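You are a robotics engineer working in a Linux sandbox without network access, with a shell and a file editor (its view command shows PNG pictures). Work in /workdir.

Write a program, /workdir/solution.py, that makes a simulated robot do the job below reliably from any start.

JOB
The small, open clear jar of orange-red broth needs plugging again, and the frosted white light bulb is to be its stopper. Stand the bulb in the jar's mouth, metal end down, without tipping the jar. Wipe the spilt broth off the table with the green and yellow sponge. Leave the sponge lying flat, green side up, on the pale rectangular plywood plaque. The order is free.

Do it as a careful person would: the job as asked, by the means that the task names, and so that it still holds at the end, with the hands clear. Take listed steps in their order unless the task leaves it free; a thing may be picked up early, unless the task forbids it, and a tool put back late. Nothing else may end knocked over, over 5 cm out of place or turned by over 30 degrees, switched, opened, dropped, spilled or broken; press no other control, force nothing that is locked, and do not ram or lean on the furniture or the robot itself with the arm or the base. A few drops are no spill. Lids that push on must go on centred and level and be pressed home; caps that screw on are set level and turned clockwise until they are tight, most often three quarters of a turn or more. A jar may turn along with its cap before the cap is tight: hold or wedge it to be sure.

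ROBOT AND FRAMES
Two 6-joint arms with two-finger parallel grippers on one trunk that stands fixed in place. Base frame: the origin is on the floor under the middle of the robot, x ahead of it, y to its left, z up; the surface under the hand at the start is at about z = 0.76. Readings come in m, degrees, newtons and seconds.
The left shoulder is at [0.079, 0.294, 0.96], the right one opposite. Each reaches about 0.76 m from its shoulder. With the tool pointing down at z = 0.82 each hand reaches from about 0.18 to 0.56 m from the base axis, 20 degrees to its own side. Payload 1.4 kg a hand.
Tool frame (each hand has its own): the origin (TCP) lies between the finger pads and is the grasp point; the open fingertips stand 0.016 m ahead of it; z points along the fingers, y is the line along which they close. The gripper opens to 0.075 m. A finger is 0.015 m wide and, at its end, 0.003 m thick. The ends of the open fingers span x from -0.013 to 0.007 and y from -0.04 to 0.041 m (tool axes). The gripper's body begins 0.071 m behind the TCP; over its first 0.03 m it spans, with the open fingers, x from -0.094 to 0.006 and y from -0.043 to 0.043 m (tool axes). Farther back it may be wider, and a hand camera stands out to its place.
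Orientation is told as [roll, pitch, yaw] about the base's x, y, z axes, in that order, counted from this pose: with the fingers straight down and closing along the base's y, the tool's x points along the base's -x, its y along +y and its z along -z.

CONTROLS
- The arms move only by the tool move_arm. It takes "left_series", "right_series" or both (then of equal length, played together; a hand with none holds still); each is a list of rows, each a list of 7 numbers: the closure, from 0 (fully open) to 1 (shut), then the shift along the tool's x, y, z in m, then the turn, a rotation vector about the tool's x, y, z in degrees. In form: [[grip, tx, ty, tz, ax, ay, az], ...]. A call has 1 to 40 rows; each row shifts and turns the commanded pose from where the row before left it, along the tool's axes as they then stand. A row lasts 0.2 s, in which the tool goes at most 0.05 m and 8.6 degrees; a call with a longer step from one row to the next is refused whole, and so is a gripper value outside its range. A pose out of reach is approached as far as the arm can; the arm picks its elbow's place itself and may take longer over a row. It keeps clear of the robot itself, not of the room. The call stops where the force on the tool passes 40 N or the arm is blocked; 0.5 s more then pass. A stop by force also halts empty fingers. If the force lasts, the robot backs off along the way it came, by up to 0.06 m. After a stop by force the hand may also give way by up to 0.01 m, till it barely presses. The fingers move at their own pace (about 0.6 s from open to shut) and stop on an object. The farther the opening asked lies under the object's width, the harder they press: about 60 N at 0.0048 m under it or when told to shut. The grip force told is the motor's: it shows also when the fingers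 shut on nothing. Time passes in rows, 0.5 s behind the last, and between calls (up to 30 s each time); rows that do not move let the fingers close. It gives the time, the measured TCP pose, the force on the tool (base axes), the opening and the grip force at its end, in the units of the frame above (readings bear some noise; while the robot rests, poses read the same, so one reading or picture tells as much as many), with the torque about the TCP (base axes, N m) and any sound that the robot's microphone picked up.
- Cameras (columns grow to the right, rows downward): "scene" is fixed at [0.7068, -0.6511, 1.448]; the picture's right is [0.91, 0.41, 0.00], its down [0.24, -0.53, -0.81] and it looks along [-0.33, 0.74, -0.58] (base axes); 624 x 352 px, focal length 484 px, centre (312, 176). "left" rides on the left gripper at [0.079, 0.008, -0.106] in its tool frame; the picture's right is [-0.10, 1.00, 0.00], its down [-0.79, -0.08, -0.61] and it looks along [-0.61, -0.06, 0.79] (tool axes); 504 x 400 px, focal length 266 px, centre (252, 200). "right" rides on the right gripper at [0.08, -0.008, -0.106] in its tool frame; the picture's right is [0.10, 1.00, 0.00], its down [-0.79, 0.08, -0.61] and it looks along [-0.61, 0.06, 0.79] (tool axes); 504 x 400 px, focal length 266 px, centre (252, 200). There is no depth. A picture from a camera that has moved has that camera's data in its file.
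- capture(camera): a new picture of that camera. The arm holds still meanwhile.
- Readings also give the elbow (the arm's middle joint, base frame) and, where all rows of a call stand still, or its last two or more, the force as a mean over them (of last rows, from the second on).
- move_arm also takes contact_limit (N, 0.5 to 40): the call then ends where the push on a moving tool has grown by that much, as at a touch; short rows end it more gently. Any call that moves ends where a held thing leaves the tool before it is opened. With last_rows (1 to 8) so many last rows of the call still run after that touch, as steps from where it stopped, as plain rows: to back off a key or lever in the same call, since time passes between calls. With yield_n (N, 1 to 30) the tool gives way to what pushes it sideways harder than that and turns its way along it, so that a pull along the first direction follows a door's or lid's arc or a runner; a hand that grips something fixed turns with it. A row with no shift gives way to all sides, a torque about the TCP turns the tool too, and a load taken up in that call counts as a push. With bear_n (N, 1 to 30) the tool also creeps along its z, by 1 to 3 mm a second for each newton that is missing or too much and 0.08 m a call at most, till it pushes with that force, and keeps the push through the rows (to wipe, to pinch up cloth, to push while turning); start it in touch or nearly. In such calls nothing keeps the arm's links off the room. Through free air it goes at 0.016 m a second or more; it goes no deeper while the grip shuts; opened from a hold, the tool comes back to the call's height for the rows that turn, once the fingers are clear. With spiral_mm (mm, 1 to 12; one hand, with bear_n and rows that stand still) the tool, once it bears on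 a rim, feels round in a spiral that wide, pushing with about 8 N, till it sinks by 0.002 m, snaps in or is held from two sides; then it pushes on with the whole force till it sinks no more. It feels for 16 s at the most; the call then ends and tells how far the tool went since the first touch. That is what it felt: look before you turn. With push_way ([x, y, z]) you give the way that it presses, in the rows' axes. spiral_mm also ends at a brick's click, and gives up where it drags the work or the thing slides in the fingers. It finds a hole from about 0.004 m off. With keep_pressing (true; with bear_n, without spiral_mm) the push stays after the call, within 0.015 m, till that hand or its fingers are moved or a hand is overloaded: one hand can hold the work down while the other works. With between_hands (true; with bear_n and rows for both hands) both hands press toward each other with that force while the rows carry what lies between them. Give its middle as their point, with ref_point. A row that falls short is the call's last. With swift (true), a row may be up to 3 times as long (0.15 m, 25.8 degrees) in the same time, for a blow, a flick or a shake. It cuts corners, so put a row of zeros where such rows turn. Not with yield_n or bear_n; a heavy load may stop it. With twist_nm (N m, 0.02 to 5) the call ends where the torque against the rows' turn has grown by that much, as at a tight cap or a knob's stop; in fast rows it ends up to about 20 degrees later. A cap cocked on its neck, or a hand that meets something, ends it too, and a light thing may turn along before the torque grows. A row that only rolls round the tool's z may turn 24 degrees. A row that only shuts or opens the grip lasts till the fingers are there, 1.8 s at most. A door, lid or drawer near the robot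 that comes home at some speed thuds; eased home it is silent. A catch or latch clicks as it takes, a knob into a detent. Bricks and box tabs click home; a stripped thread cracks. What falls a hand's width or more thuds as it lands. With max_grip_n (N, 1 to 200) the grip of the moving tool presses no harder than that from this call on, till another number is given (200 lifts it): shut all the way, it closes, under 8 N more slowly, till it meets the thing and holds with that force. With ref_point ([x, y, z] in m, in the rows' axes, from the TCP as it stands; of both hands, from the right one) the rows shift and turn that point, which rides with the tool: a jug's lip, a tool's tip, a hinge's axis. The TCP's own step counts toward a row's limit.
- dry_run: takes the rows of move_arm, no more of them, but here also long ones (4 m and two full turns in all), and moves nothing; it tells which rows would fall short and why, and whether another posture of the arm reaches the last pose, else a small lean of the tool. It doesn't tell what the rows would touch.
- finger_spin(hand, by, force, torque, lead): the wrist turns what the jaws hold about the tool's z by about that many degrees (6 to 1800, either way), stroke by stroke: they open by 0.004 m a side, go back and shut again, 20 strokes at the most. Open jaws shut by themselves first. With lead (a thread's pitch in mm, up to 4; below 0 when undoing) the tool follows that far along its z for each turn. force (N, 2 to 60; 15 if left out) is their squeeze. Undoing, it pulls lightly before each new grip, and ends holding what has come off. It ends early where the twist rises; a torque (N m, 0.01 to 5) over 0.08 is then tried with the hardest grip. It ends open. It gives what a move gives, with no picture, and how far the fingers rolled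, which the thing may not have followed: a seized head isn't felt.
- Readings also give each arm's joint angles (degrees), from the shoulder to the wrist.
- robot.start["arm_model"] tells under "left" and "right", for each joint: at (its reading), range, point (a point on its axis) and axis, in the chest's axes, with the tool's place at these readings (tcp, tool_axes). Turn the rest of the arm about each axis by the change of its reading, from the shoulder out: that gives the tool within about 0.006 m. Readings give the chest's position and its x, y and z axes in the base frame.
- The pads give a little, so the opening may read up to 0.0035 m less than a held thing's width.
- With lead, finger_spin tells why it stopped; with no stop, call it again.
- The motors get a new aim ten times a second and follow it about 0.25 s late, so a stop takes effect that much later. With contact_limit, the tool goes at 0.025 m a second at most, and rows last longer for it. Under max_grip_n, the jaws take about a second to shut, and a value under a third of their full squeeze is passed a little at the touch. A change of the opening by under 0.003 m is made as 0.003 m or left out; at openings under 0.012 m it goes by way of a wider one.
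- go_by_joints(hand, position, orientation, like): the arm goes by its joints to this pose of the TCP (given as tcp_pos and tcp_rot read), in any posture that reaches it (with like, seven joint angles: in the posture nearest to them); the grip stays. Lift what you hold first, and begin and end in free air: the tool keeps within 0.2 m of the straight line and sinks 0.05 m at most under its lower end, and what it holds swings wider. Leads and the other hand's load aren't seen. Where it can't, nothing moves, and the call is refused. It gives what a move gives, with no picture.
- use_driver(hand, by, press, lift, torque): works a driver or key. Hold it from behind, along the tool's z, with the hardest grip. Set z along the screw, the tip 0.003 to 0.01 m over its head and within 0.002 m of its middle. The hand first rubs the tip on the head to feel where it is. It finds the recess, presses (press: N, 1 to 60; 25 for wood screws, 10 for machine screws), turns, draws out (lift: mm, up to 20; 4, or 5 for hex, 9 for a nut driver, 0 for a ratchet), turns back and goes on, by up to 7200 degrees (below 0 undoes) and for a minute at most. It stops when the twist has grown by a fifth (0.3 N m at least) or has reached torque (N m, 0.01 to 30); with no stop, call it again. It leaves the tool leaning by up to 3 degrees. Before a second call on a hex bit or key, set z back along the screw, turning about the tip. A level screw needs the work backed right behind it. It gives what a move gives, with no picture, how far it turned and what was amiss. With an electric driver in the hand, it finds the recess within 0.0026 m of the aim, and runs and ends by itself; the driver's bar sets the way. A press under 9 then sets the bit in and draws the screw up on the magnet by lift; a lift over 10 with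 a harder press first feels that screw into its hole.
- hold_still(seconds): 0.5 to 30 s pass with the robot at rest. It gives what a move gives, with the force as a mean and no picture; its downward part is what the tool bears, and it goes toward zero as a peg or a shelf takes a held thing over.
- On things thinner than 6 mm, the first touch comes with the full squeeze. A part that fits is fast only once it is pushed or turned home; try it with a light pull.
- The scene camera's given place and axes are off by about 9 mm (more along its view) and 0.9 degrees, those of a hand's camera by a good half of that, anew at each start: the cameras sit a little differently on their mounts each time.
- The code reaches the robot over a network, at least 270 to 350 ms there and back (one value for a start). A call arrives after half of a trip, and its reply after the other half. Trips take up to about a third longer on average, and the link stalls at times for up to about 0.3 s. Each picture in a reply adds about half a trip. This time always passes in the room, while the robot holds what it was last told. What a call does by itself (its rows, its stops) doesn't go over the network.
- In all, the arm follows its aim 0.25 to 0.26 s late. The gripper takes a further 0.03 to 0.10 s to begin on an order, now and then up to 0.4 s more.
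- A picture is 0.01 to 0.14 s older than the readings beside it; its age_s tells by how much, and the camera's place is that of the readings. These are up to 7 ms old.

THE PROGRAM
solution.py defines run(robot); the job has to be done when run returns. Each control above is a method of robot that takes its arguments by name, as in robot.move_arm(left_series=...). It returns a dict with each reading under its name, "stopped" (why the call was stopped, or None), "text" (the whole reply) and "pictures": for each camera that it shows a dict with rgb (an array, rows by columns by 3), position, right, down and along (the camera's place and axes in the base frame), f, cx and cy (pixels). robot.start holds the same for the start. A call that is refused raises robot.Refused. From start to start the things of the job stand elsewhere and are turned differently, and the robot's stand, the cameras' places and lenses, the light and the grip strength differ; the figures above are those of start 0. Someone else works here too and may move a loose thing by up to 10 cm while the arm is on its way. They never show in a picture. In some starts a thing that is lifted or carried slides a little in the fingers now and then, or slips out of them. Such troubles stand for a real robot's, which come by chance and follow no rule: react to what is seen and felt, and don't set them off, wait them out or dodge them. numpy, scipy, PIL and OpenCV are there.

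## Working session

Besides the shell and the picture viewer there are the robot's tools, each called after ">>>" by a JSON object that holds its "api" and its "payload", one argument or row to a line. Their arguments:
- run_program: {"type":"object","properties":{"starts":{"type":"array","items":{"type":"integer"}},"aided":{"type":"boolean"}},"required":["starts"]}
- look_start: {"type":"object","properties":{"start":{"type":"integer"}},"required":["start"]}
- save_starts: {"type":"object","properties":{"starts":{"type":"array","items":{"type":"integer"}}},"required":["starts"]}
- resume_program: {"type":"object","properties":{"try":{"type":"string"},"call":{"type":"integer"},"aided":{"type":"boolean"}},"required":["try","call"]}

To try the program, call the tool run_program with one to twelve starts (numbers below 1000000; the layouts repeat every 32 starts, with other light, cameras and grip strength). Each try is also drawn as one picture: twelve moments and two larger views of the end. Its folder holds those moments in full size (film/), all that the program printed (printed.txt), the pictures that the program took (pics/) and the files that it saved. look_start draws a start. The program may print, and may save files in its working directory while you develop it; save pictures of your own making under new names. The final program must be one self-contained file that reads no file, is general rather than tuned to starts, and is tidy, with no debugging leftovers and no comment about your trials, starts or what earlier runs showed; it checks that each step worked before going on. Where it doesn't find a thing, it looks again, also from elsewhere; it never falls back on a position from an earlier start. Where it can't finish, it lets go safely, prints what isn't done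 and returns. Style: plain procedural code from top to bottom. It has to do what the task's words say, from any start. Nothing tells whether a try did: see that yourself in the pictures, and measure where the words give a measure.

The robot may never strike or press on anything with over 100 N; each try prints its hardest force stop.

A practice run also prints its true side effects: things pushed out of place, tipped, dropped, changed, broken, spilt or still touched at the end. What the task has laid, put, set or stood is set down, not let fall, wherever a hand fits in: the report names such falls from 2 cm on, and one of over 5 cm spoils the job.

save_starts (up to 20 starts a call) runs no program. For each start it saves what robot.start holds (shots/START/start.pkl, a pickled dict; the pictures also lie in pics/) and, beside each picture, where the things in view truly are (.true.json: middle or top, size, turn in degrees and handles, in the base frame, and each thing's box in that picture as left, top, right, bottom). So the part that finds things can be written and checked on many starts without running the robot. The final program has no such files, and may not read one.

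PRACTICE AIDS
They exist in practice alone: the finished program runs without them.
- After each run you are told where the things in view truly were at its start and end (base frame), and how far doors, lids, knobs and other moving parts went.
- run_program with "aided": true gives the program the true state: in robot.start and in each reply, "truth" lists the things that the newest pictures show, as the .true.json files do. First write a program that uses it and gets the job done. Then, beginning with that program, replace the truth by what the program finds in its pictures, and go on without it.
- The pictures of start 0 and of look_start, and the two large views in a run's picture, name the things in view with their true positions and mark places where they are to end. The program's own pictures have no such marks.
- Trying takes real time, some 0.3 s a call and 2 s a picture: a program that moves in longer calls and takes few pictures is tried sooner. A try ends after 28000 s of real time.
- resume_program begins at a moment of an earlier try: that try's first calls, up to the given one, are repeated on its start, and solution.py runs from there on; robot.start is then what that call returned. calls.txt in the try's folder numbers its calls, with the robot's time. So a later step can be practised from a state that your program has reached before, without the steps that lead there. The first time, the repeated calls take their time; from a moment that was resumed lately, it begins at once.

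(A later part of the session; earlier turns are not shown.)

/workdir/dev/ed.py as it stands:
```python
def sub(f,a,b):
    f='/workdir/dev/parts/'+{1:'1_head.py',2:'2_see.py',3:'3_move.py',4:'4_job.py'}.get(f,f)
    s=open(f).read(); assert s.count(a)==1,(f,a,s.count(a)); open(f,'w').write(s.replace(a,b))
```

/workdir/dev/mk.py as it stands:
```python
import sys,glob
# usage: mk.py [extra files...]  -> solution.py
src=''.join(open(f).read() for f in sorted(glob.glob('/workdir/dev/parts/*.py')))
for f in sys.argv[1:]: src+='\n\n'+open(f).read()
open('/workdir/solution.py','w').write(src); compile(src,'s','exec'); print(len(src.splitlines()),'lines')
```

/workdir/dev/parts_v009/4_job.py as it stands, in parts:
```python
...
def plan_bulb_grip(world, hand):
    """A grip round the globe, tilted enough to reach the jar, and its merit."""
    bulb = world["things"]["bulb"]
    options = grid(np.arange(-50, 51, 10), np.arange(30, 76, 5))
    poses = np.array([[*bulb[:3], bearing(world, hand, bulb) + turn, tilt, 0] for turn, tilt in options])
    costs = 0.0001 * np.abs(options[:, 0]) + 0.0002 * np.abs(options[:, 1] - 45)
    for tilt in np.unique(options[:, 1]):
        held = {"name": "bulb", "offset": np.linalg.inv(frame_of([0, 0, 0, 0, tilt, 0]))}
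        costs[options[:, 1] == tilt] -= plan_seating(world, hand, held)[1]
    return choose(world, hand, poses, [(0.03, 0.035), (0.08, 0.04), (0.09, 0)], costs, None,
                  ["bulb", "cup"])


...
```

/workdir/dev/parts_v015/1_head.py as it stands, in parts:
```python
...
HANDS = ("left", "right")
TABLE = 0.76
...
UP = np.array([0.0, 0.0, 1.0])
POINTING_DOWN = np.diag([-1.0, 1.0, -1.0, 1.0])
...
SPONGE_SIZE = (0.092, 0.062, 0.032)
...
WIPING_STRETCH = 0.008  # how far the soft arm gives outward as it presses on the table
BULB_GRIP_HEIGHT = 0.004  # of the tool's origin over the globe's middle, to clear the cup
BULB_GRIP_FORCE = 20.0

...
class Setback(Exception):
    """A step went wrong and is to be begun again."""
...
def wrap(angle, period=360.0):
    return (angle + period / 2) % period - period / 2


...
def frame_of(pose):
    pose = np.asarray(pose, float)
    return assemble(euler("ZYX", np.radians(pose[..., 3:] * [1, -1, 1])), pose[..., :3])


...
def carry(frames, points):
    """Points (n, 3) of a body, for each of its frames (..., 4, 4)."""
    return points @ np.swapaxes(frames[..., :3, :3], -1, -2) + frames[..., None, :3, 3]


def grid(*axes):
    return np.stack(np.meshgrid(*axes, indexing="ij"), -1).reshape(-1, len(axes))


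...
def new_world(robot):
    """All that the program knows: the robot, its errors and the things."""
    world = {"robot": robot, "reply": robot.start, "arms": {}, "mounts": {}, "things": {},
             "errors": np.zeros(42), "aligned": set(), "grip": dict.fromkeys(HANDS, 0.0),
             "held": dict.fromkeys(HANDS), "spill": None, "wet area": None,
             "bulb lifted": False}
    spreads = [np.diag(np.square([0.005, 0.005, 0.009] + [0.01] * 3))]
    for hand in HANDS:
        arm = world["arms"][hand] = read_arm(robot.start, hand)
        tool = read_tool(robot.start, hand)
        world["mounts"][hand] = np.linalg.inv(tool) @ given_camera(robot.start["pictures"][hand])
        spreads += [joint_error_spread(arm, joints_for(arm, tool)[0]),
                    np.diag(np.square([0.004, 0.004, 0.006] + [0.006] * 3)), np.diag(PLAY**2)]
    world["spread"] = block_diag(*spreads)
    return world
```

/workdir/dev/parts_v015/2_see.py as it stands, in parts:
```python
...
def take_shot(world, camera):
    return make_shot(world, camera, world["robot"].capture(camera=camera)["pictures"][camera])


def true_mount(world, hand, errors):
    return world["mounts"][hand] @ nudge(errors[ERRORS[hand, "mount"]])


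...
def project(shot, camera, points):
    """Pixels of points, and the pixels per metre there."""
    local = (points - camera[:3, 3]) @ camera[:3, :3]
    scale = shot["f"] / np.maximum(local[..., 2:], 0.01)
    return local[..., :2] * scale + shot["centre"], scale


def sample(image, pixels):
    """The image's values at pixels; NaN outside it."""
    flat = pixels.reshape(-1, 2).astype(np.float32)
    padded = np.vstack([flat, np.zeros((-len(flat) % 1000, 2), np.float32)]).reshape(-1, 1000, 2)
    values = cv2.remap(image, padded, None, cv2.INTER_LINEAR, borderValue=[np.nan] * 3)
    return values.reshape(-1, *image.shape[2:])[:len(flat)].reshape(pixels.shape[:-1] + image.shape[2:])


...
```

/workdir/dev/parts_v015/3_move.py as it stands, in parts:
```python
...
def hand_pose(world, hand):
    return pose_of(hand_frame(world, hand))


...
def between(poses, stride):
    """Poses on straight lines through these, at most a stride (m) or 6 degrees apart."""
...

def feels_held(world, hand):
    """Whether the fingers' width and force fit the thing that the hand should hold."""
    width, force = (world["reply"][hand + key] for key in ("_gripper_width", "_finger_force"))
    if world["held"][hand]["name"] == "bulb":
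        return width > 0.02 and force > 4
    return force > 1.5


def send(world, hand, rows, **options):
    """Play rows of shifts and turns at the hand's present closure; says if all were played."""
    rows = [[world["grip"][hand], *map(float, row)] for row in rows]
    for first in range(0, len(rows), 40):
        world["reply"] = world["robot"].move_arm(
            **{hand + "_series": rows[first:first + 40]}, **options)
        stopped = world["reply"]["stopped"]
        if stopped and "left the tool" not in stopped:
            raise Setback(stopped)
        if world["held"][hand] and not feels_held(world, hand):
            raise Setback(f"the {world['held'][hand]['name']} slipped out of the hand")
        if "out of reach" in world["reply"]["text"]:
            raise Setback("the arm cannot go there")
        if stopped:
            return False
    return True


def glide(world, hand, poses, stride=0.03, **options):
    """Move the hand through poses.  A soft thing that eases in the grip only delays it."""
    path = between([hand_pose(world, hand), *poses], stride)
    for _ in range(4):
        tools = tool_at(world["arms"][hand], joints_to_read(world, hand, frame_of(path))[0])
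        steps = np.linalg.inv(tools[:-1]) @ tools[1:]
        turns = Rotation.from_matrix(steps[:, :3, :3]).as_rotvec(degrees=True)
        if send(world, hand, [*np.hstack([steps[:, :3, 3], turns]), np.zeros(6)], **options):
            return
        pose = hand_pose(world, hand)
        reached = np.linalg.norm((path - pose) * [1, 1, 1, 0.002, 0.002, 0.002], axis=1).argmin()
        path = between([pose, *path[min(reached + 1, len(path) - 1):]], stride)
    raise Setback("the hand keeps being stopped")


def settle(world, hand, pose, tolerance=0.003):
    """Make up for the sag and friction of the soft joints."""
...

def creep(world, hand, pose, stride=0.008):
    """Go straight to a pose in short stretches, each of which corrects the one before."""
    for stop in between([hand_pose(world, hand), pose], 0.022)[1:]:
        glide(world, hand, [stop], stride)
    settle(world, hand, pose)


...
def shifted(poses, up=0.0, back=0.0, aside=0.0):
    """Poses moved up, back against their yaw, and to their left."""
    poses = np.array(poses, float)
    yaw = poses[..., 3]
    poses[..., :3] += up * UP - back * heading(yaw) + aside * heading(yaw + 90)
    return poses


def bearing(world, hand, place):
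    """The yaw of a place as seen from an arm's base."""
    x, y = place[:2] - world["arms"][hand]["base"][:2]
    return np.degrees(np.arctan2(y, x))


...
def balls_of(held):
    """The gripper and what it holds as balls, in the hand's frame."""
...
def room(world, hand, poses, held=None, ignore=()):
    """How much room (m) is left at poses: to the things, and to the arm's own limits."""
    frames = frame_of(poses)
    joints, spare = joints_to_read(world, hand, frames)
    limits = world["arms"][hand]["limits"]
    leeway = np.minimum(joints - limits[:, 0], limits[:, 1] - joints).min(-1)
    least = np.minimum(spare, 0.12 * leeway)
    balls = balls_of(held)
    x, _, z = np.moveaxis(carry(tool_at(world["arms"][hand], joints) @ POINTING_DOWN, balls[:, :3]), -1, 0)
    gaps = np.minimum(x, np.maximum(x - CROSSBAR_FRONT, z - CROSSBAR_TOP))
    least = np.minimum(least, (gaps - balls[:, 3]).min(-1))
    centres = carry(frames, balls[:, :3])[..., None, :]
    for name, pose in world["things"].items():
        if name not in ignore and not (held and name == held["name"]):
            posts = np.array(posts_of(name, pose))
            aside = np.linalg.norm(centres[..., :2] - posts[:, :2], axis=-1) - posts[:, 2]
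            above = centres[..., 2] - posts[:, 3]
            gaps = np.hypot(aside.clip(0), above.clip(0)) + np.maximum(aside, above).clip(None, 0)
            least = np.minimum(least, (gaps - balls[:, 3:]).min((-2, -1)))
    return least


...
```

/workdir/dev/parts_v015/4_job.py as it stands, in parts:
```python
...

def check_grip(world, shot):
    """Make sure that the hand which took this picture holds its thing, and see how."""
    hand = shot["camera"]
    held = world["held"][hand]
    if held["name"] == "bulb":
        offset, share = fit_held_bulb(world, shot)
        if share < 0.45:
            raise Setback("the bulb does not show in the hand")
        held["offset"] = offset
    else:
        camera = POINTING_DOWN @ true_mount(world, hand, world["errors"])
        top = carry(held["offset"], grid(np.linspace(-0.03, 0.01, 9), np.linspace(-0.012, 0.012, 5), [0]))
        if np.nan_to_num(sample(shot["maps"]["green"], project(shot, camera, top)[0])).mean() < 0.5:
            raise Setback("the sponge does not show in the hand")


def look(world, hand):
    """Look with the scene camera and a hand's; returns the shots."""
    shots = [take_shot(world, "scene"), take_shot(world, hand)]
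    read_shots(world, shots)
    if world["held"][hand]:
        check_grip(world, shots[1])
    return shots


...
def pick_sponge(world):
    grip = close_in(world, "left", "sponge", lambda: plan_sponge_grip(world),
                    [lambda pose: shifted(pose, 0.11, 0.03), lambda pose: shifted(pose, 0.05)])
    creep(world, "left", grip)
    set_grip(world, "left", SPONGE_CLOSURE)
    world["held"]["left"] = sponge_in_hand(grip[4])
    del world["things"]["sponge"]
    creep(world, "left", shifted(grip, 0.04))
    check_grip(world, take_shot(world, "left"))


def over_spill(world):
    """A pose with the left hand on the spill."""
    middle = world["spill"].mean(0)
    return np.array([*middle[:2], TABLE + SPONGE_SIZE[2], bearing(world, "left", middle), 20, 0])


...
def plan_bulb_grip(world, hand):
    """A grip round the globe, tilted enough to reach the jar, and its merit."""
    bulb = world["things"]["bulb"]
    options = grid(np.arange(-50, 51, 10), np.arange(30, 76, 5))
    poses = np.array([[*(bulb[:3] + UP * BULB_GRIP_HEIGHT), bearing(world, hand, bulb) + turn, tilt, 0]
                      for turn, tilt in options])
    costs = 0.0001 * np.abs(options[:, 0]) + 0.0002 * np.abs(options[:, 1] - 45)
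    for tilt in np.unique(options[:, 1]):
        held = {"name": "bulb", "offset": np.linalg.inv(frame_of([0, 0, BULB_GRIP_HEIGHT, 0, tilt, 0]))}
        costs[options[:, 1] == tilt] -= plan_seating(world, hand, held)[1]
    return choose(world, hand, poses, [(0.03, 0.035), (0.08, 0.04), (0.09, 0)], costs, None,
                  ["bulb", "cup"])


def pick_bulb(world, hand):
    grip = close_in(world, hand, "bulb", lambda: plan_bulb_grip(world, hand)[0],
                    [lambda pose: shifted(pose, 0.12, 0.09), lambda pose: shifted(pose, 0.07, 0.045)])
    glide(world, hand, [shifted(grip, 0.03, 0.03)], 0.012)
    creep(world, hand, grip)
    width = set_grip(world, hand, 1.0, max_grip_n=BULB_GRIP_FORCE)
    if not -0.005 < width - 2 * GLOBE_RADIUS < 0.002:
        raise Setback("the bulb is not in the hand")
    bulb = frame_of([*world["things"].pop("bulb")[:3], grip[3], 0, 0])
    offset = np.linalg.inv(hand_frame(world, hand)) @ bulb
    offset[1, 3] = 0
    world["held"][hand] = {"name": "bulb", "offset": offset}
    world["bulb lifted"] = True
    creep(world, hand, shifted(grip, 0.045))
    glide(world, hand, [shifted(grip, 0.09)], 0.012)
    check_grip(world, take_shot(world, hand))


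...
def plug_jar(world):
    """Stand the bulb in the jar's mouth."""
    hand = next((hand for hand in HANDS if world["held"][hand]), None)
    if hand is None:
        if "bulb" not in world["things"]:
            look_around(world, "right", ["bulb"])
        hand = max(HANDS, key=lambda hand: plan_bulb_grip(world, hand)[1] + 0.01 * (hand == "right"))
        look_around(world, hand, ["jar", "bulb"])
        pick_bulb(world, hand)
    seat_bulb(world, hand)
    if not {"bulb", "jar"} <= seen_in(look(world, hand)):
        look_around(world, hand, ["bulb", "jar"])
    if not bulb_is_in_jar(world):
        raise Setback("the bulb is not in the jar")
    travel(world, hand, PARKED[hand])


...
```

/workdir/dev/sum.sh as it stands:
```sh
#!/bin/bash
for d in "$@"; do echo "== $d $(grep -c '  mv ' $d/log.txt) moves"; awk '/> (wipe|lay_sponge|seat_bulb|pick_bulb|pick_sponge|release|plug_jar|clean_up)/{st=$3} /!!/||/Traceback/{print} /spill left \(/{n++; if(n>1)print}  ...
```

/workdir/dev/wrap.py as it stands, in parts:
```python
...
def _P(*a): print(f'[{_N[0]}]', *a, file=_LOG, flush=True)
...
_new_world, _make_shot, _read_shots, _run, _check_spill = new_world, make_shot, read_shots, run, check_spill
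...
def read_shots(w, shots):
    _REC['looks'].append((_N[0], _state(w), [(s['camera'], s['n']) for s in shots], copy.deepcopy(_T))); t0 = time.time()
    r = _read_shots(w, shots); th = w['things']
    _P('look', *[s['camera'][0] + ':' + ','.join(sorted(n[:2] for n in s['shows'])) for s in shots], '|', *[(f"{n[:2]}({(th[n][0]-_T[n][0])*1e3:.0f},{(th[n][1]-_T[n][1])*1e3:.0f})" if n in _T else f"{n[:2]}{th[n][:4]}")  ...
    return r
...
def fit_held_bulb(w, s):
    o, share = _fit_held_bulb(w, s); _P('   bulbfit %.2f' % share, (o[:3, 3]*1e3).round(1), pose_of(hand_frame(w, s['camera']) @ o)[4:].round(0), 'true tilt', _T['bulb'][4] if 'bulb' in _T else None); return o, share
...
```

```bash
cd /workdir/dev && python - <<'E'
from ed import sub
sub(1,'''BULB_GRIP_HEIGHT = 0.004  # of the tool's origin over the globe's middle, to clear the cup
''','''GLOBE_IN_HAND = np.array([0.0005, 0.0, -0.005])  # far enough ahead for the fingers to clear the cup
''')
sub(1,'''             "bulb lifted": False}''','''             "bulb lifted": False, "barred": {hand: [] for hand in HANDS}}''')
sub(4,'''def check_grip(world, shot):
    """Make sure that the hand which took this picture holds its thing, and see how."""
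    hand = shot["camera"]
    held = world["held"][hand]
    if held["name"] == "bulb":
        offset, share = fit_held_bulb(world, shot)
        if share < 0.45:
            raise Setback("the bulb does not show in the hand")
        held["offset"] = offset
    else:
        camera = POINTING_DOWN @ true_mount(world, hand, world["errors"])
        top = carry(held["offset"], grid(np.linspace(-0.03, 0.01, 9), np.linspace(-0.012, 0.012, 5), [0]))
        if np.nan_to_num(sample(shot["maps"]["green"], project(shot, camera, top)[0])).mean() < 0.5:
            raise Setback("the sponge does not show in the hand")
''','''def holds(world, hand, name):
    return world["held"][hand] is not None and world["held"][hand]["name"] == name


def check_grip(world, shot):
    """Make sure that the hand which took this picture holds the bulb, and see how."""
    offset, share = fit_held_bulb(world, shot)
    if share < 0.45:
        raise Setback("the bulb does not show in the hand")
    world["held"][shot["camera"]]["offset"] = offset
''')
sub(4,'''    if world["held"][hand]:
        check_grip(world, shots[1])''','''    if holds(world, hand, "bulb"):
        check_grip(world, shots[1])''')
sub(4,'''    creep(world, "left", shifted(grip, 0.04))
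    check_grip(world, take_shot(world, "left"))
''','''    creep(world, "left", shifted(grip, 0.04))
''')
sub(4,'''    middle = world["spill"].mean(0)
    return np.array([*middle[:2], TABLE + SPONGE_SIZE[2], bearing(world, "left", middle), 20, 0])''',
'''    middle, held = world["spill"].mean(0), world["held"]["left"]
    return np.array([*middle[:2], TABLE + SPONGE_SIZE[2], bearing(world, "left", middle),
                     held["tilt"] if held else 20, 0])''')
sub(4,'''    poses = np.array([[*(bulb[:3] + UP * BULB_GRIP_HEIGHT), bearing(world, hand, bulb) + turn, tilt, 0]
                      for turn, tilt in options])
''','''    poses = np.array([[*bulb[:3], bearing(world, hand, bulb) + turn, tilt, 0] for turn, tilt in options])
    poses[:, :3] = carry(frame_of(poses), -GLOBE_IN_HAND[None])[:, 0]
''')
sub(4,'''"offset": np.linalg.inv(frame_of([0, 0, BULB_GRIP_HEIGHT, 0, tilt, 0]))}''','''"offset": frame_of([*GLOBE_IN_HAND, 0, -tilt, 0])}''')
sub(4,'''                    [lambda pose: shifted(pose, 0.12, 0.09), lambda pose: shifted(pose, 0.07, 0.045)])
    glide(world, hand, [shifted(grip, 0.03, 0.03)], 0.012)
    creep(world, hand, grip)
''','''                    [lambda pose: shifted(pose, 0.12, 0.09), lambda pose: shifted(pose, 0.07, 0.045),
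                     lambda pose: shifted(pose, 0.03, 0.03)])
    creep(world, hand, grip, tolerance=0.002)
''')
sub(3,'''def creep(world, hand, pose, stride=0.008):
    """Go straight to a pose in short stretches, each of which corrects the one before."""
    for stop in between([hand_pose(world, hand), pose], 0.022)[1:]:
        glide(world, hand, [stop], stride)
    settle(world, hand, pose)
''','''def creep(world, hand, pose, tolerance=0.003):
    """Go straight to a pose in short stretches, each of which corrects the one before."""
    for stop in between([hand_pose(world, hand), pose], 0.022)[1:]:
        glide(world, hand, [stop], 0.008)
    settle(world, hand, pose, tolerance)
    if np.linalg.norm((pose - hand_pose(world, hand))[:3]) > 0.012:
        raise Setback("something is in the hand's way")
''')
sub(3,'''        if "out of reach" in world["reply"]["text"]:
            raise Setback("the arm cannot go there")
''','''        if "out of reach" in world["reply"]["text"]:
            world["barred"][hand].append(hand_pose(world, hand))
            raise Setback("the arm cannot go there")
''')
sub(3,'''        reached = np.linalg.norm((path - pose) * [1, 1, 1, 0.002, 0.002, 0.002], axis=1).argmin()
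''','''        reached = apart(path, pose).argmin()
''')
sub(3,'''def feels_held(world, hand):''','''def apart(poses, pose):
    """How far poses lie from a pose, with 5 degrees counted as a centimetre."""
    return np.linalg.norm((poses - pose) * [1, 1, 1, 0.002, 0.002, 0.002], axis=-1)


def feels_held(world, hand):''')
sub(3,'''    balls = balls_of(held)
    x, _, z =''','''    for pose in world["barred"][hand]:
        least = np.minimum(least, apart(poses, pose) - 0.03)
    balls = balls_of(held)
    x, _, z =''')
sub(4,'''    hand = next((hand for hand in HANDS if world["held"][hand]), None)''','''    hand = next((hand for hand in HANDS if holds(world, hand, "bulb")), None)''')
sub('../wrap.py','''    r = _read_shots(w, shots); th = w['things']
''','''    old = copy.deepcopy(w['things']); r = _read_shots(w, shots); th = w['things']
    for n in r:
        if n in old and n != 'stick' and len(w['aligned']) and np.linalg.norm((th[n]-old[n])[:3]) > 0.012: _P('   EST MOVED', n, old[n][:4], '->', th[n][:4])
''')
E
sed -i 's#/!!/||/Traceback/{print}#/!!/||/Traceback/||/EST MOVED/||/heard/{print}#' sum.sh
cd /workdir && python dev/mk.py dev/wrap.py && cd dev && python t13.py | cut -c60-
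```

```text
1364 lines
r 90 m 25 | r y  19 t65 m 46 seat t65 m 22
r 52 m 24 | r y  19 t45 m 50 seat t45 m 25
r116 m 25 | r y  15 t55 m 48 seat t55 m 25
r 58 m 25 | r y  37 t45 m 49 seat t45 m 25
r 55 m 24 | r y  19 t50 m 49 seat t50 m 25
r 28 m 25 | r y  23 t45 m 50 seat t45 m 25
r 26 m 24 | r y  19 t50 m 49 seat t50 m 25
r 27 m 23 | r y  27 t60 m 47 seat t60 m 25
r 42 m 25 | r y  21 t50 m 49 seat t50 m 25
r 71 m 24 | r y  27 t45 m 50 seat t45 m 25
r 48 m 24 | r y  19 t50 m 49 seat t50 m 25
r 87 m 25 | r y  27 t45 m 50 seat t45 m 25
r 31 m 25 | r y  15 t45 m 50 seat t45 m 25
r 46 m 24 | r y  23 t45 m 50 seat t45 m 25
r 41 m 24 | r y  15 t45 m 50 seat t45 m 25
r 75 m 25 | r y  15 t45 m 50 seat t45 m 25
r 26 m 24 | r y  23 t45 m 50 seat t45 m 25
r 24 m 22 | r y  21 t50 m 49 seat t50 m 24
r 22 m 21 | r y  23 t50 m 48 seat t50 m 25
r 45 m 25 | r y  24 t55 m 48 seat t55 m 25
r 37 m 24 | r y  27 t50 m 49 seat t50 m 25
r 26 m 13 | r y  17 t45 m 50 seat t45 m 25
r 52 m 24 | r y  24 t45 m 50 seat t45 m 25
r 30 m 23 | r y  21 t45 m 50 seat t45 m 25
r 24 m 24 | r y  23 t45 m 50 seat t45 m 25
r 26 m 25 | r y  27 t45 m 50 seat t45 m 25
r 27 m 22 | r y  25 t45 m 48 seat t45 m 25
r 31 m 25 | r y  23 t45 m 50 seat t45 m 25
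r 65 m 25 | r y  15 t45 m 50 seat t45 m 25
r 44 m 25 | r y  27 t45 m 50 seat t45 m 25
r 33 m 19 | r y  21 t45 m 50 seat t45 m 25
r 25 m 17 | r y  53 t55 m 44 seat t55 m 25
```

>>> {"api": "run_program", "payload": {
  "starts": [100,101,102,103,104,105,106,107,108,109,110,126]
}}

```text
start 100: the program ran to its end; ended at 228 s after 114 calls; force stops 0; side effects: none; picture: runs/017_start100/film.png
truly, at the start (base frame, m): frosted bulb middle [0.53, -0.14, 0.817], turned -90.0 degrees; bead jar top [0.618, -0.032, 0.764], turned 85.0 degrees; sponge middle [0.372, 0.101, 0.776]; plywood plaque top [0.366, -0.082, 0.772], turned 95.0 degrees; plywood plaque middle [0.366, -0.082, 0.766], turned -177.0 degrees; bead jar middle [0.618, -0.032, 0.809], turned 85.0 degrees; white mixing cup middle [0.53, -0.14, 0.79], turned -90.0 degrees
truly, at the end (base frame, m): frosted bulb middle [0.618, -0.032, 0.856], turned -87.0 degrees; bead jar top [0.618, -0.032, 0.764], turned 85.0 degrees; sponge middle [0.368, -0.079, 0.788]; plywood plaque top [0.366, -0.082, 0.772], turned 95.0 degrees
truly, parts that move: turntable plate turns from 0 (shut) to 360 (open) degrees: -0 at the start, -0 to -0 on the way, -0 at the end; tweezers arm turns from 0 (shut) to 4 (open) degrees: -0 at the start, -0 to -0 on the way, -0 at the end; glue gun trigger turns from 0 (shut) to 20 (open) degrees: -0 at the start, -0 to -0 on the way, -0 at the end

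start 101: the program ran to its end; ended at 209 s after 110 calls; force stops 0; side effects: none; picture: runs/017_start101/film.png
truly, at the start (base frame, m): frosted bulb middle [0.43, -0.14, 0.817], turned -90.0 degrees; bead jar top [0.55, -0.088, 0.764], turned -119.0 degrees; sponge middle [0.4, 0.27, 0.776]; plywood plaque top [0.312, -0.074, 0.772], turned -178.0 degrees; plywood plaque middle [0.312, -0.074, 0.766], turned -90.0 degrees; wide craft stick middle [0.614, 0.113, 0.761], turned -23.0 degrees; tweezers arm middle [0.551, -0.385, 0.764], turned to -0.0 degrees (shut 0.0, open 4.0); tweezers middle [0.561, -0.377, 0.764], turned -90.0 degrees; bead jar middle [0.55, -0.088, 0.809], turned -119.0 degrees; white mixing cup middle [0.43, -0.14, 0.79], turned -90.0 degrees; hard rubber glue board middle [0.59, -0.56, 0.761], turned -88.0 degrees; plywood disc middle [0.55, -0.75, 0.763], turned -50.0 degrees
truly, at the end (base frame, m): frosted bulb middle [0.551, -0.088, 0.856], turned -87.0 degrees; bead jar top [0.55, -0.088, 0.764], turned -119.0 degrees; sponge middle [0.312, -0.077, 0.788]; plywood plaque top [0.312, -0.074, 0.772], turned -178.0 degrees; sanding block middle [0.505, 0.61, 0.775], turned -90.0 degrees; tweezers arm middle [0.551, -0.385, 0.764], turned to -0.0 degrees (shut 0.0, open 4.0); tweezers middle [0.561, -0.377, 0.764], turned -90.0 degrees; white mixing cup middle [0.43, -0.14, 0.79], turned -90.0 degrees; hard rubber glue board middle [0.59, -0.56, 0.761], turned -88.0 degrees; turntable plate middle [0.63, 0.55, 0.803], turned to -0.0 degrees (shut 0.0, open 360.0); plywood plaque middle [0.312, -0.074, 0.766], turned -90.0 degrees
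truly, parts that move: tweezers arm turns from 0 (shut) to 4 (open) degrees: -0 at the start, -0 to -0 on the way, -0 at the end; turntable plate turns from 0 (shut) to 360 (open) degrees: -0 at the start, -0 to -0 on the way, -0 at the end; glue gun trigger turns from 0 (shut) to 20 (open) degrees: -0 at the start, -0 to -0 on the way, -0 at the end

start 102: the program ran to its end; ended at 212 s after 114 calls; force stops 0; side effects: none; picture: runs/017_start102/film.png
truly, at the start (base frame, m): frosted bulb middle [0.53, -0.14, 0.817], turned -90.0 degrees; bead jar top [0.635, -0.064, 0.764], turned -154.0 degrees; sponge middle [0.344, 0.15, 0.776]; plywood plaque top [0.42, -0.099, 0.772], turned -20.0 degrees; plywood plaque middle [0.42, -0.099, 0.766], turned 68.0 degrees; white mixing cup middle [0.53, -0.14, 0.79], turned -90.0 degrees; bead jar middle [0.635, -0.064, 0.809], turned -154.0 degrees; wide craft stick middle [0.713, 0.113, 0.761], turned -23.0 degrees
truly, at the end (base frame, m): frosted bulb middle [0.635, -0.064, 0.856], turned -84.0 degrees; bead jar top [0.635, -0.064, 0.764], turned -154.0 degrees; sponge middle [0.416, -0.099, 0.788]; plywood plaque top [0.42, -0.099, 0.772], turned -20.0 degrees; plywood plaque middle [0.42, -0.099, 0.766], turned 68.0 degrees
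truly, parts that move: turntable plate turns from 0 (shut) to 360 (open) degrees: -0 at the start, -0 to -0 on the way, -0 at the end; tweezers arm turns from 0 (shut) to 4 (open) degrees: -0 at the start, -0 to -0 on the way, -0 at the end; glue gun trigger turns from 0 (shut) to 20 (open) degrees: -0 at the start, -0 to -0 on the way, -0 at the end

start 103: the program ran to its end; ended at 222 s after 114 calls; force stops 0; side effects: none; picture: runs/017_start103/film.png
truly, at the start (base frame, m): frosted bulb middle [0.48, -0.09, 0.817], turned -90.0 degrees; bead jar top [0.602, 0.089, 0.764], turned -6.0 degrees; sponge middle [0.5, 0.315, 0.776]; plywood plaque top [0.444, 0.024, 0.772], turned 123.0 degrees; plywood plaque middle [0.444, 0.024, 0.766], turned -149.0 degrees; tweezers arm middle [0.601, -0.335, 0.764], turned to -0.0 degrees (shut 0.0, open 4.0); tweezers middle [0.611, -0.327, 0.764], turned -90.0 degrees; bead jar middle [0.602, 0.089, 0.809], turned -6.0 degrees; hard rubber glue board middle [0.64, -0.51, 0.761], turned -88.0 degrees; white mixing cup middle [0.48, -0.09, 0.79], turned -90.0 degrees; wide craft stick middle [0.664, 0.163, 0.761], turned -23.0 degrees
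truly, at the end (base frame, m): frosted bulb middle [0.602, 0.089, 0.856], turned -83.0 degrees; bead jar top [0.602, 0.089, 0.764], turned -5.0 degrees; sponge middle [0.449, 0.026, 0.788]; plywood plaque top [0.444, 0.024, 0.772], turned 123.0 degrees; tweezers arm middle [0.601, -0.335, 0.764], turned to -0.0 degrees (shut 0.0, open 4.0); tweezers middle [0.611, -0.327, 0.764], turned -90.0 degrees
truly, parts that move: tweezers arm turns from 0 (shut) to 4 (open) degrees: -0 at the start, -0 to -0 on the way, -0 at the end; turntable plate turns from 0 (shut) to 360 (open) degrees: -0 at the start, -0 to -0 on the way, -0 at the end

start 104: the program ran to its end; ended at 220 s after 119 calls; force stops 0; side effects: none; picture: runs/017_start104/film.png
truly, at the start (base frame, m): frosted bulb middle [0.48, -0.14, 0.817], turned -90.0 degrees; bead jar top [0.603, 0.017, 0.764], turned -29.0 degrees; sponge middle [0.397, 0.206, 0.776]; plywood plaque top [0.353, -0.083, 0.772], turned 27.0 degrees; plywood plaque middle [0.353, -0.083, 0.766], turned 115.0 degrees; tweezers arm middle [0.601, -0.385, 0.764], turned to -0.0 degrees (shut 0.0, open 4.0); tweezers middle [0.611, -0.377, 0.764], turned -90.0 degrees; bead jar middle [0.603, 0.017, 0.809], turned -29.0 degrees; white mixing cup middle [0.48, -0.14, 0.79], turned -90.0 degrees; hard rubber glue board middle [0.64, -0.56, 0.761], turned -88.0 degrees; wide craft stick middle [0.664, 0.113, 0.761], turned -23.0 degrees
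truly, at the end (base frame, m): frosted bulb middle [0.603, 0.017, 0.856], turned -83.0 degrees; bead jar top [0.603, 0.017, 0.764], turned -29.0 degrees; sponge middle [0.353, -0.083, 0.788]; plywood plaque top [0.353, -0.083, 0.772], turned 27.0 degrees; sanding block middle [0.555, 0.61, 0.775], turned -90.0 degrees; tweezers arm middle [0.601, -0.385, 0.764], turned to -0.0 degrees (shut 0.0, open 4.0); tweezers middle [0.611, -0.377, 0.764], turned -90.0 degrees; white mixing cup middle [0.48, -0.14, 0.79], turned -90.0 degrees; plywood plaque middle [0.353, -0.083, 0.766], turned 115.0 degrees
truly, parts that move: tweezers arm turns from 0 (shut) to 4 (open) degrees: -0 at the start, -0 to -0 on the way, -0 at the end; turntable plate turns from 0 (shut) to 360 (open) degrees: -0 at the start, -0 to -0 on the way, -0 at the end; glue gun trigger turns from 0 (shut) to 20 (open) degrees: -0 at the start, -0 to -0 on the way, -0 at the end
the plaque has been moved

start 105: the program ran to its end; ended at 212 s after 108 calls; force stops 0; side effects: none; picture: runs/017_start105/film.png
truly, at the start (base frame, m): frosted bulb middle [0.48, -0.09, 0.817], turned -90.0 degrees; bead jar top [0.557, 0.011, 0.764], turned -161.0 degrees; sponge middle [0.372, 0.234, 0.776]; plywood plaque top [0.364, 0.086, 0.772], turned 112.0 degrees; plywood plaque middle [0.364, 0.086, 0.766], turned -160.0 degrees; bead jar middle [0.557, 0.011, 0.809], turned -161.0 degrees; tweezers arm middle [0.601, -0.335, 0.764], turned to -0.0 degrees (shut 0.0, open 4.0); tweezers middle [0.611, -0.327, 0.764], turned -90.0 degrees; white mixing cup middle [0.48, -0.09, 0.79], turned -90.0 degrees; wide craft stick middle [0.664, 0.163, 0.761], turned -23.0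 degrees; hard rubber glue board middle [0.64, -0.51, 0.761], turned -88.0 degrees
truly, at the end (base frame, m): frosted bulb middle [0.557, 0.011, 0.856], turned -86.0 degrees; bead jar top [0.557, 0.011, 0.764], turned -161.0 degrees; sponge middle [0.365, 0.09, 0.788]; plywood plaque top [0.364, 0.086, 0.772], turned 112.0 degrees; tweezers arm middle [0.601, -0.335, 0.764], turned to -0.0 degrees (shut 0.0, open 4.0); tweezers middle [0.611, -0.327, 0.764], turned -90.0 degrees; plywood plaque middle [0.364, 0.086, 0.766], turned -160.0 degrees; hard rubber glue board middle [0.64, -0.51, 0.761], turned -88.0 degrees; sanding block middle [0.555, 0.66, 0.775], turned -90.0 degrees
truly, parts that move: tweezers arm turns from 0 (shut) to 4 (open) degrees: -0 at the start, -0 to -0 on the way, -0 at the end; turntable plate turns from 0 (shut) to 360 (open) degrees: -0 at the start, -0 to -0 on the way, -0 at the end; glue gun trigger turns from 0 (shut) to 20 (open) degrees: -0 at the start, -0 to -0 on the way, -0 at the end

start 106: the program ran to its end; ended at 170 s after 79 calls; force stops 0; side effects: sponge on the floor; sponge was dropped, not set down; picture: runs/017_start106/film.png
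truly, at the start (base frame, m): frosted bulb middle [0.53, -0.14, 0.817], turned -90.0 degrees; bead jar top [0.609, -0.012, 0.764], turned -27.0 degrees; sponge middle [0.386, 0.072, 0.776]; plywood plaque top [0.357, -0.098, 0.772], turned 102.0 degrees; plywood plaque middle [0.357, -0.098, 0.766], turned -170.0 degrees; bead jar middle [0.609, -0.012, 0.809], turned -27.0 degrees; tweezers arm middle [0.651, -0.385, 0.764], turned to -0.0 degrees (shut 0.0, open 4.0); tweezers middle [0.661, -0.377, 0.764], turned -90.0 degrees; hard rubber glue board middle [0.69, -0.56, 0.761], turned -88.0 degrees; white mixing cup middle [0.53, -0.14, 0.79], turned -90.0 degrees
truly, at the end (base frame, m): frosted bulb middle [0.53, -0.14, 0.817], turned -90.0 degrees; bead jar top [0.609, -0.012, 0.764], turned -27.0 degrees; plywood plaque top [0.357, -0.098, 0.772], turned 102.0 degrees; bead jar middle [0.609, -0.012, 0.809], turned -27.0 degrees; wide craft stick middle [0.714, 0.113, 0.761], turned -23.0 degrees; plywood plaque middle [0.357, -0.098, 0.766], turned -170.0 degrees; white mixing cup middle [0.53, -0.14, 0.79], turned -90.0 degrees
truly, parts that move: tweezers arm turns from 0 (shut) to 4 (open) degrees: -0 at the start, -0 to -0 on the way, -0 at the end; turntable plate turns from 0 (shut) to 360 (open) degrees: -0 at the start, -0 to -0 on the way, -0 at the end
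could not find the sponge

start 107: the program ran to its end; ended at 259 s after 130 calls; force stops 0; side effects: none; picture: runs/017_start107/film.png
truly, at the start (base frame, m): frosted bulb middle [0.48, -0.09, 0.817], turned -90.0 degrees; bead jar top [0.575, 0.008, 0.764], turned -86.0 degrees; sponge middle [0.409, 0.286, 0.776]; plywood plaque top [0.386, 0.108, 0.772], turned 99.0 degrees; plywood plaque middle [0.386, 0.108, 0.766], turned -173.0 degrees; tweezers arm middle [0.601, -0.335, 0.764], turned to -0.0 degrees (shut 0.0, open 4.0); tweezers middle [0.611, -0.327, 0.764], turned -90.0 degrees; hard rubber glue board middle [0.64, -0.51, 0.761], turned -88.0 degrees; white mixing cup middle [0.48, -0.09, 0.79], turned -90.0 degrees; bead jar middle [0.575, 0.008, 0.809], turned -86.0 degrees
truly, at the end (base frame, m): frosted bulb middle [0.575, 0.008, 0.856], turned -87.0 degrees; bead jar top [0.575, 0.008, 0.764], turned -86.0 degrees; sponge middle [0.386, 0.109, 0.788]; plywood plaque top [0.386, 0.108, 0.772], turned 99.0 degrees; plywood plaque middle [0.386, 0.108, 0.766], turned -173.0 degrees; tweezers arm middle [0.601, -0.335, 0.764], turned to -0.0 degrees (shut 0.0, open 4.0); tweezers middle [0.611, -0.327, 0.764], turned -90.0 degrees; sanding block middle [0.555, 0.66, 0.775], turned -90.0 degrees
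truly, parts that move: tweezers arm turns from 0 (shut) to 4 (open) degrees: -0 at the start, -0 to -0 on the way, -0 at the end; turntable plate turns from 0 (shut) to 360 (open) degrees: -0 at the start, -0 to -0 on the way, -0 at the end; glue gun trigger turns from 0 (shut) to 20 (open) degrees: -0 at the start, -0 to -0 on the way, -0 at the end
the sponge slipped out of the hand

start 108: the program ran to its end; ended at 218 s after 110 calls; force stops 0; side effects: none; picture: runs/017_start108/film.png
truly, at the start (base frame, m): frosted bulb middle [0.48, -0.19, 0.817], turned -90.0 degrees; bead jar top [0.48, -0.064, 0.764], turned 65.0 degrees; sponge middle [0.36, 0.191, 0.776]; plywood plaque top [0.358, -0.177, 0.772], turned 52.0 degrees; bead jar middle [0.48, -0.064, 0.809], turned 65.0 degrees; plywood plaque middle [0.358, -0.177, 0.766], turned 140.0 degrees; tweezers arm middle [0.601, -0.435, 0.764], turned to -0.0 degrees (shut 0.0, open 4.0); tweezers middle [0.611, -0.427, 0.764], turned -90.0 degrees; hard rubber glue board middle [0.64, -0.61, 0.761], turned -88.0 degrees; white mixing cup middle [0.48, -0.19, 0.79], turned -90.0 degrees; wide craft stick middle [0.664, 0.063, 0.761], turned -23.0 degrees; plywood disc middle [0.6, -0.8, 0.763], turned -50.0 degrees
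truly, at the end (base frame, m): frosted bulb middle [0.48, -0.064, 0.856], turned -76.0 degrees; bead jar top [0.48, -0.064, 0.764], turned 65.0 degrees; sponge middle [0.361, -0.176, 0.788]; plywood plaque top [0.358, -0.177, 0.772], turned 52.0 degrees; plywood plaque middle [0.358, -0.177, 0.766], turned 140.0 degrees; white mixing cup middle [0.48, -0.19, 0.79], turned -90.0 degrees; tweezers middle [0.611, -0.427, 0.764], turned -90.0 degrees; tweezers arm middle [0.601, -0.435, 0.764], turned to -0.0 degrees (shut 0.0, open 4.0)
truly, parts that move: tweezers arm turns from 0 (shut) to 4 (open) degrees: -0 at the start, -0 to -0 on the way, -0 at the end; turntable plate turns from 0 (shut) to 360 (open) degrees: -0 at the start, -0 to -0 on the way, -0 at the end; glue gun trigger turns from 0 (shut) to 20 (open) degrees: -0 at the start, -0 to -0 on the way, -0 at the end

start 109: the program ran to its end; ended at 213 s after 110 calls; force stops 0; side effects: none; picture: runs/017_start109/film.png
truly, at the start (base frame, m): frosted bulb middle [0.43, -0.14, 0.817], turned -90.0 degrees; bead jar top [0.473, -0.045, 0.764], turned -44.0 degrees; sponge middle [0.285, 0.2, 0.776]; plywood plaque top [0.309, 0.008, 0.772], turned -36.0 degrees; plywood plaque middle [0.309, 0.008, 0.766], turned 52.0 degrees; tweezers arm middle [0.551, -0.385, 0.764], turned to -0.0 degrees (shut 0.0, open 4.0); tweezers middle [0.561, -0.377, 0.764], turned -90.0 degrees; bead jar middle [0.473, -0.045, 0.809], turned -44.0 degrees; wide craft stick middle [0.614, 0.113, 0.761], turned -23.0 degrees; white mixing cup middle [0.43, -0.14, 0.79], turned -90.0 degrees; hard rubber glue board middle [0.59, -0.56, 0.761], turned -88.0 degrees; plastic grass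 tuft middle [0.676, -0.417, 0.769], turned -102.0 degrees
truly, at the end (base frame, m): frosted bulb middle [0.473, -0.045, 0.856], turned -78.0 degrees; bead jar top [0.473, -0.045, 0.764], turned -44.0 degrees; sponge middle [0.31, 0.011, 0.788]; plywood plaque top [0.309, 0.008, 0.772], turned -36.0 degrees; tweezers arm middle [0.551, -0.385, 0.764], turned to -0.0 degrees (shut 0.0, open 4.0); tweezers middle [0.561, -0.377, 0.764], turned -90.0 degrees; white mixing cup middle [0.43, -0.14, 0.79], turned -90.0 degrees; hard rubber glue board middle [0.59, -0.56, 0.761], turned -88.0 degrees
truly, parts that move: tweezers arm turns from 0 (shut) to 4 (open) degrees: -0 at the start, -0 to -0 on the way, -0 at the end; turntable plate turns from 0 (shut) to 360 (open) degrees: -0 at the start, -0 to -0 on the way, -0 at the end; glue gun trigger turns from 0 (shut) to 20 (open) degrees: -0 at the start, -0 to -0 on the way, -0 at the end

start 110: the program ran to its end; ended at 213 s after 112 calls; force stops 0; side effects: none; picture: runs/017_start110/film.png
truly, at the start (base frame, m): frosted bulb middle [0.48, -0.19, 0.817], turned -90.0 degrees; bead jar top [0.606, -0.081, 0.764], turned -90.0 degrees; sponge middle [0.477, 0.225, 0.776]; plywood plaque top [0.289, -0.046, 0.772], turned 133.0 degrees; plywood plaque middle [0.289, -0.046, 0.766], turned -139.0 degrees; wide craft stick middle [0.664, 0.063, 0.761], turned -23.0 degrees; bead jar middle [0.606, -0.081, 0.809], turned -90.0 degrees; white mixing cup middle [0.48, -0.19, 0.79], turned -90.0 degrees; tweezers arm middle [0.601, -0.435, 0.764], turned to -0.0 degrees (shut 0.0, open 4.0); tweezers middle [0.611, -0.427, 0.764], turned -90.0 degrees
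truly, at the end (base frame, m): frosted bulb middle [0.606, -0.081, 0.856], turned -86.0 degrees; bead jar top [0.606, -0.081, 0.764], turned -90.0 degrees; sponge middle [0.295, -0.055, 0.788]; plywood plaque top [0.289, -0.046, 0.772], turned 133.0 degrees; sanding block middle [0.555, 0.56, 0.775], turned -90.0 degrees; white mixing cup middle [0.48, -0.19, 0.79], turned -90.0 degrees
truly, parts that move: tweezers arm turns from 0 (shut) to 4 (open) degrees: -0 at the start, -0 to -0 on the way, -0 at the end; turntable plate turns from 0 (shut) to 360 (open) degrees: -0 at the start, -0 to -0 on the way, -0 at the end; glue gun trigger turns from 0 (shut) to 20 (open) degrees: -0 at the start, -0 to -0 on the way, -0 at the end

start 126: the program ran to its end; ended at 212 s after 113 calls; force stops 0; side effects: none; picture: runs/017_start126/film.png
truly, at the start (base frame, m): frosted bulb middle [0.48, -0.14, 0.817], turned -90.0 degrees; bead jar top [0.566, -0.062, 0.764], turned 168.0 degrees; sponge middle [0.42, 0.262, 0.776]; plywood plaque top [0.365, -0.146, 0.772], turned 123.0 degrees; plywood plaque middle [0.365, -0.146, 0.766], turned -149.0 degrees; white mixing cup middle [0.48, -0.14, 0.79], turned -90.0 degrees; bead jar middle [0.566, -0.062, 0.809], turned 168.0 degrees; tweezers middle [0.611, -0.377, 0.764], turned -90.0 degrees; tweezers arm middle [0.601, -0.384, 0.764], turned to -0.0 degrees (shut 0.0, open 4.0); wide craft stick middle [0.663, 0.113, 0.761], turned -23.0 degrees
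truly, at the end (base frame, m): frosted bulb middle [0.566, -0.062, 0.856], turned -86.0 degrees; bead jar top [0.566, -0.062, 0.764], turned 168.0 degrees; sponge middle [0.369, -0.145, 0.788]; plywood plaque top [0.365, -0.146, 0.772], turned 123.0 degrees; plywood plaque middle [0.365, -0.146, 0.766], turned -149.0 degrees; tweezers arm middle [0.601, -0.384, 0.764], turned to -0.0 degrees (shut 0.0, open 4.0); tweezers middle [0.611, -0.377, 0.764], turned -90.0 degrees; white mixing cup middle [0.48, -0.14, 0.79], turned -90.0 degrees
truly, parts that move: tweezers arm turns from 0 (shut) to 4 (open) degrees: -0 at the start, -0 to -0 on the way, -0 at the end; turntable plate turns from 0 (shut) to 360 (open) degrees: -0 at the start, -0 to -0 on the way, -0 at the end; glue gun trigger turns from 0 (shut) to 20 (open) degrees: -0 at the start, -0 to -0 on the way, -0 at the end
```

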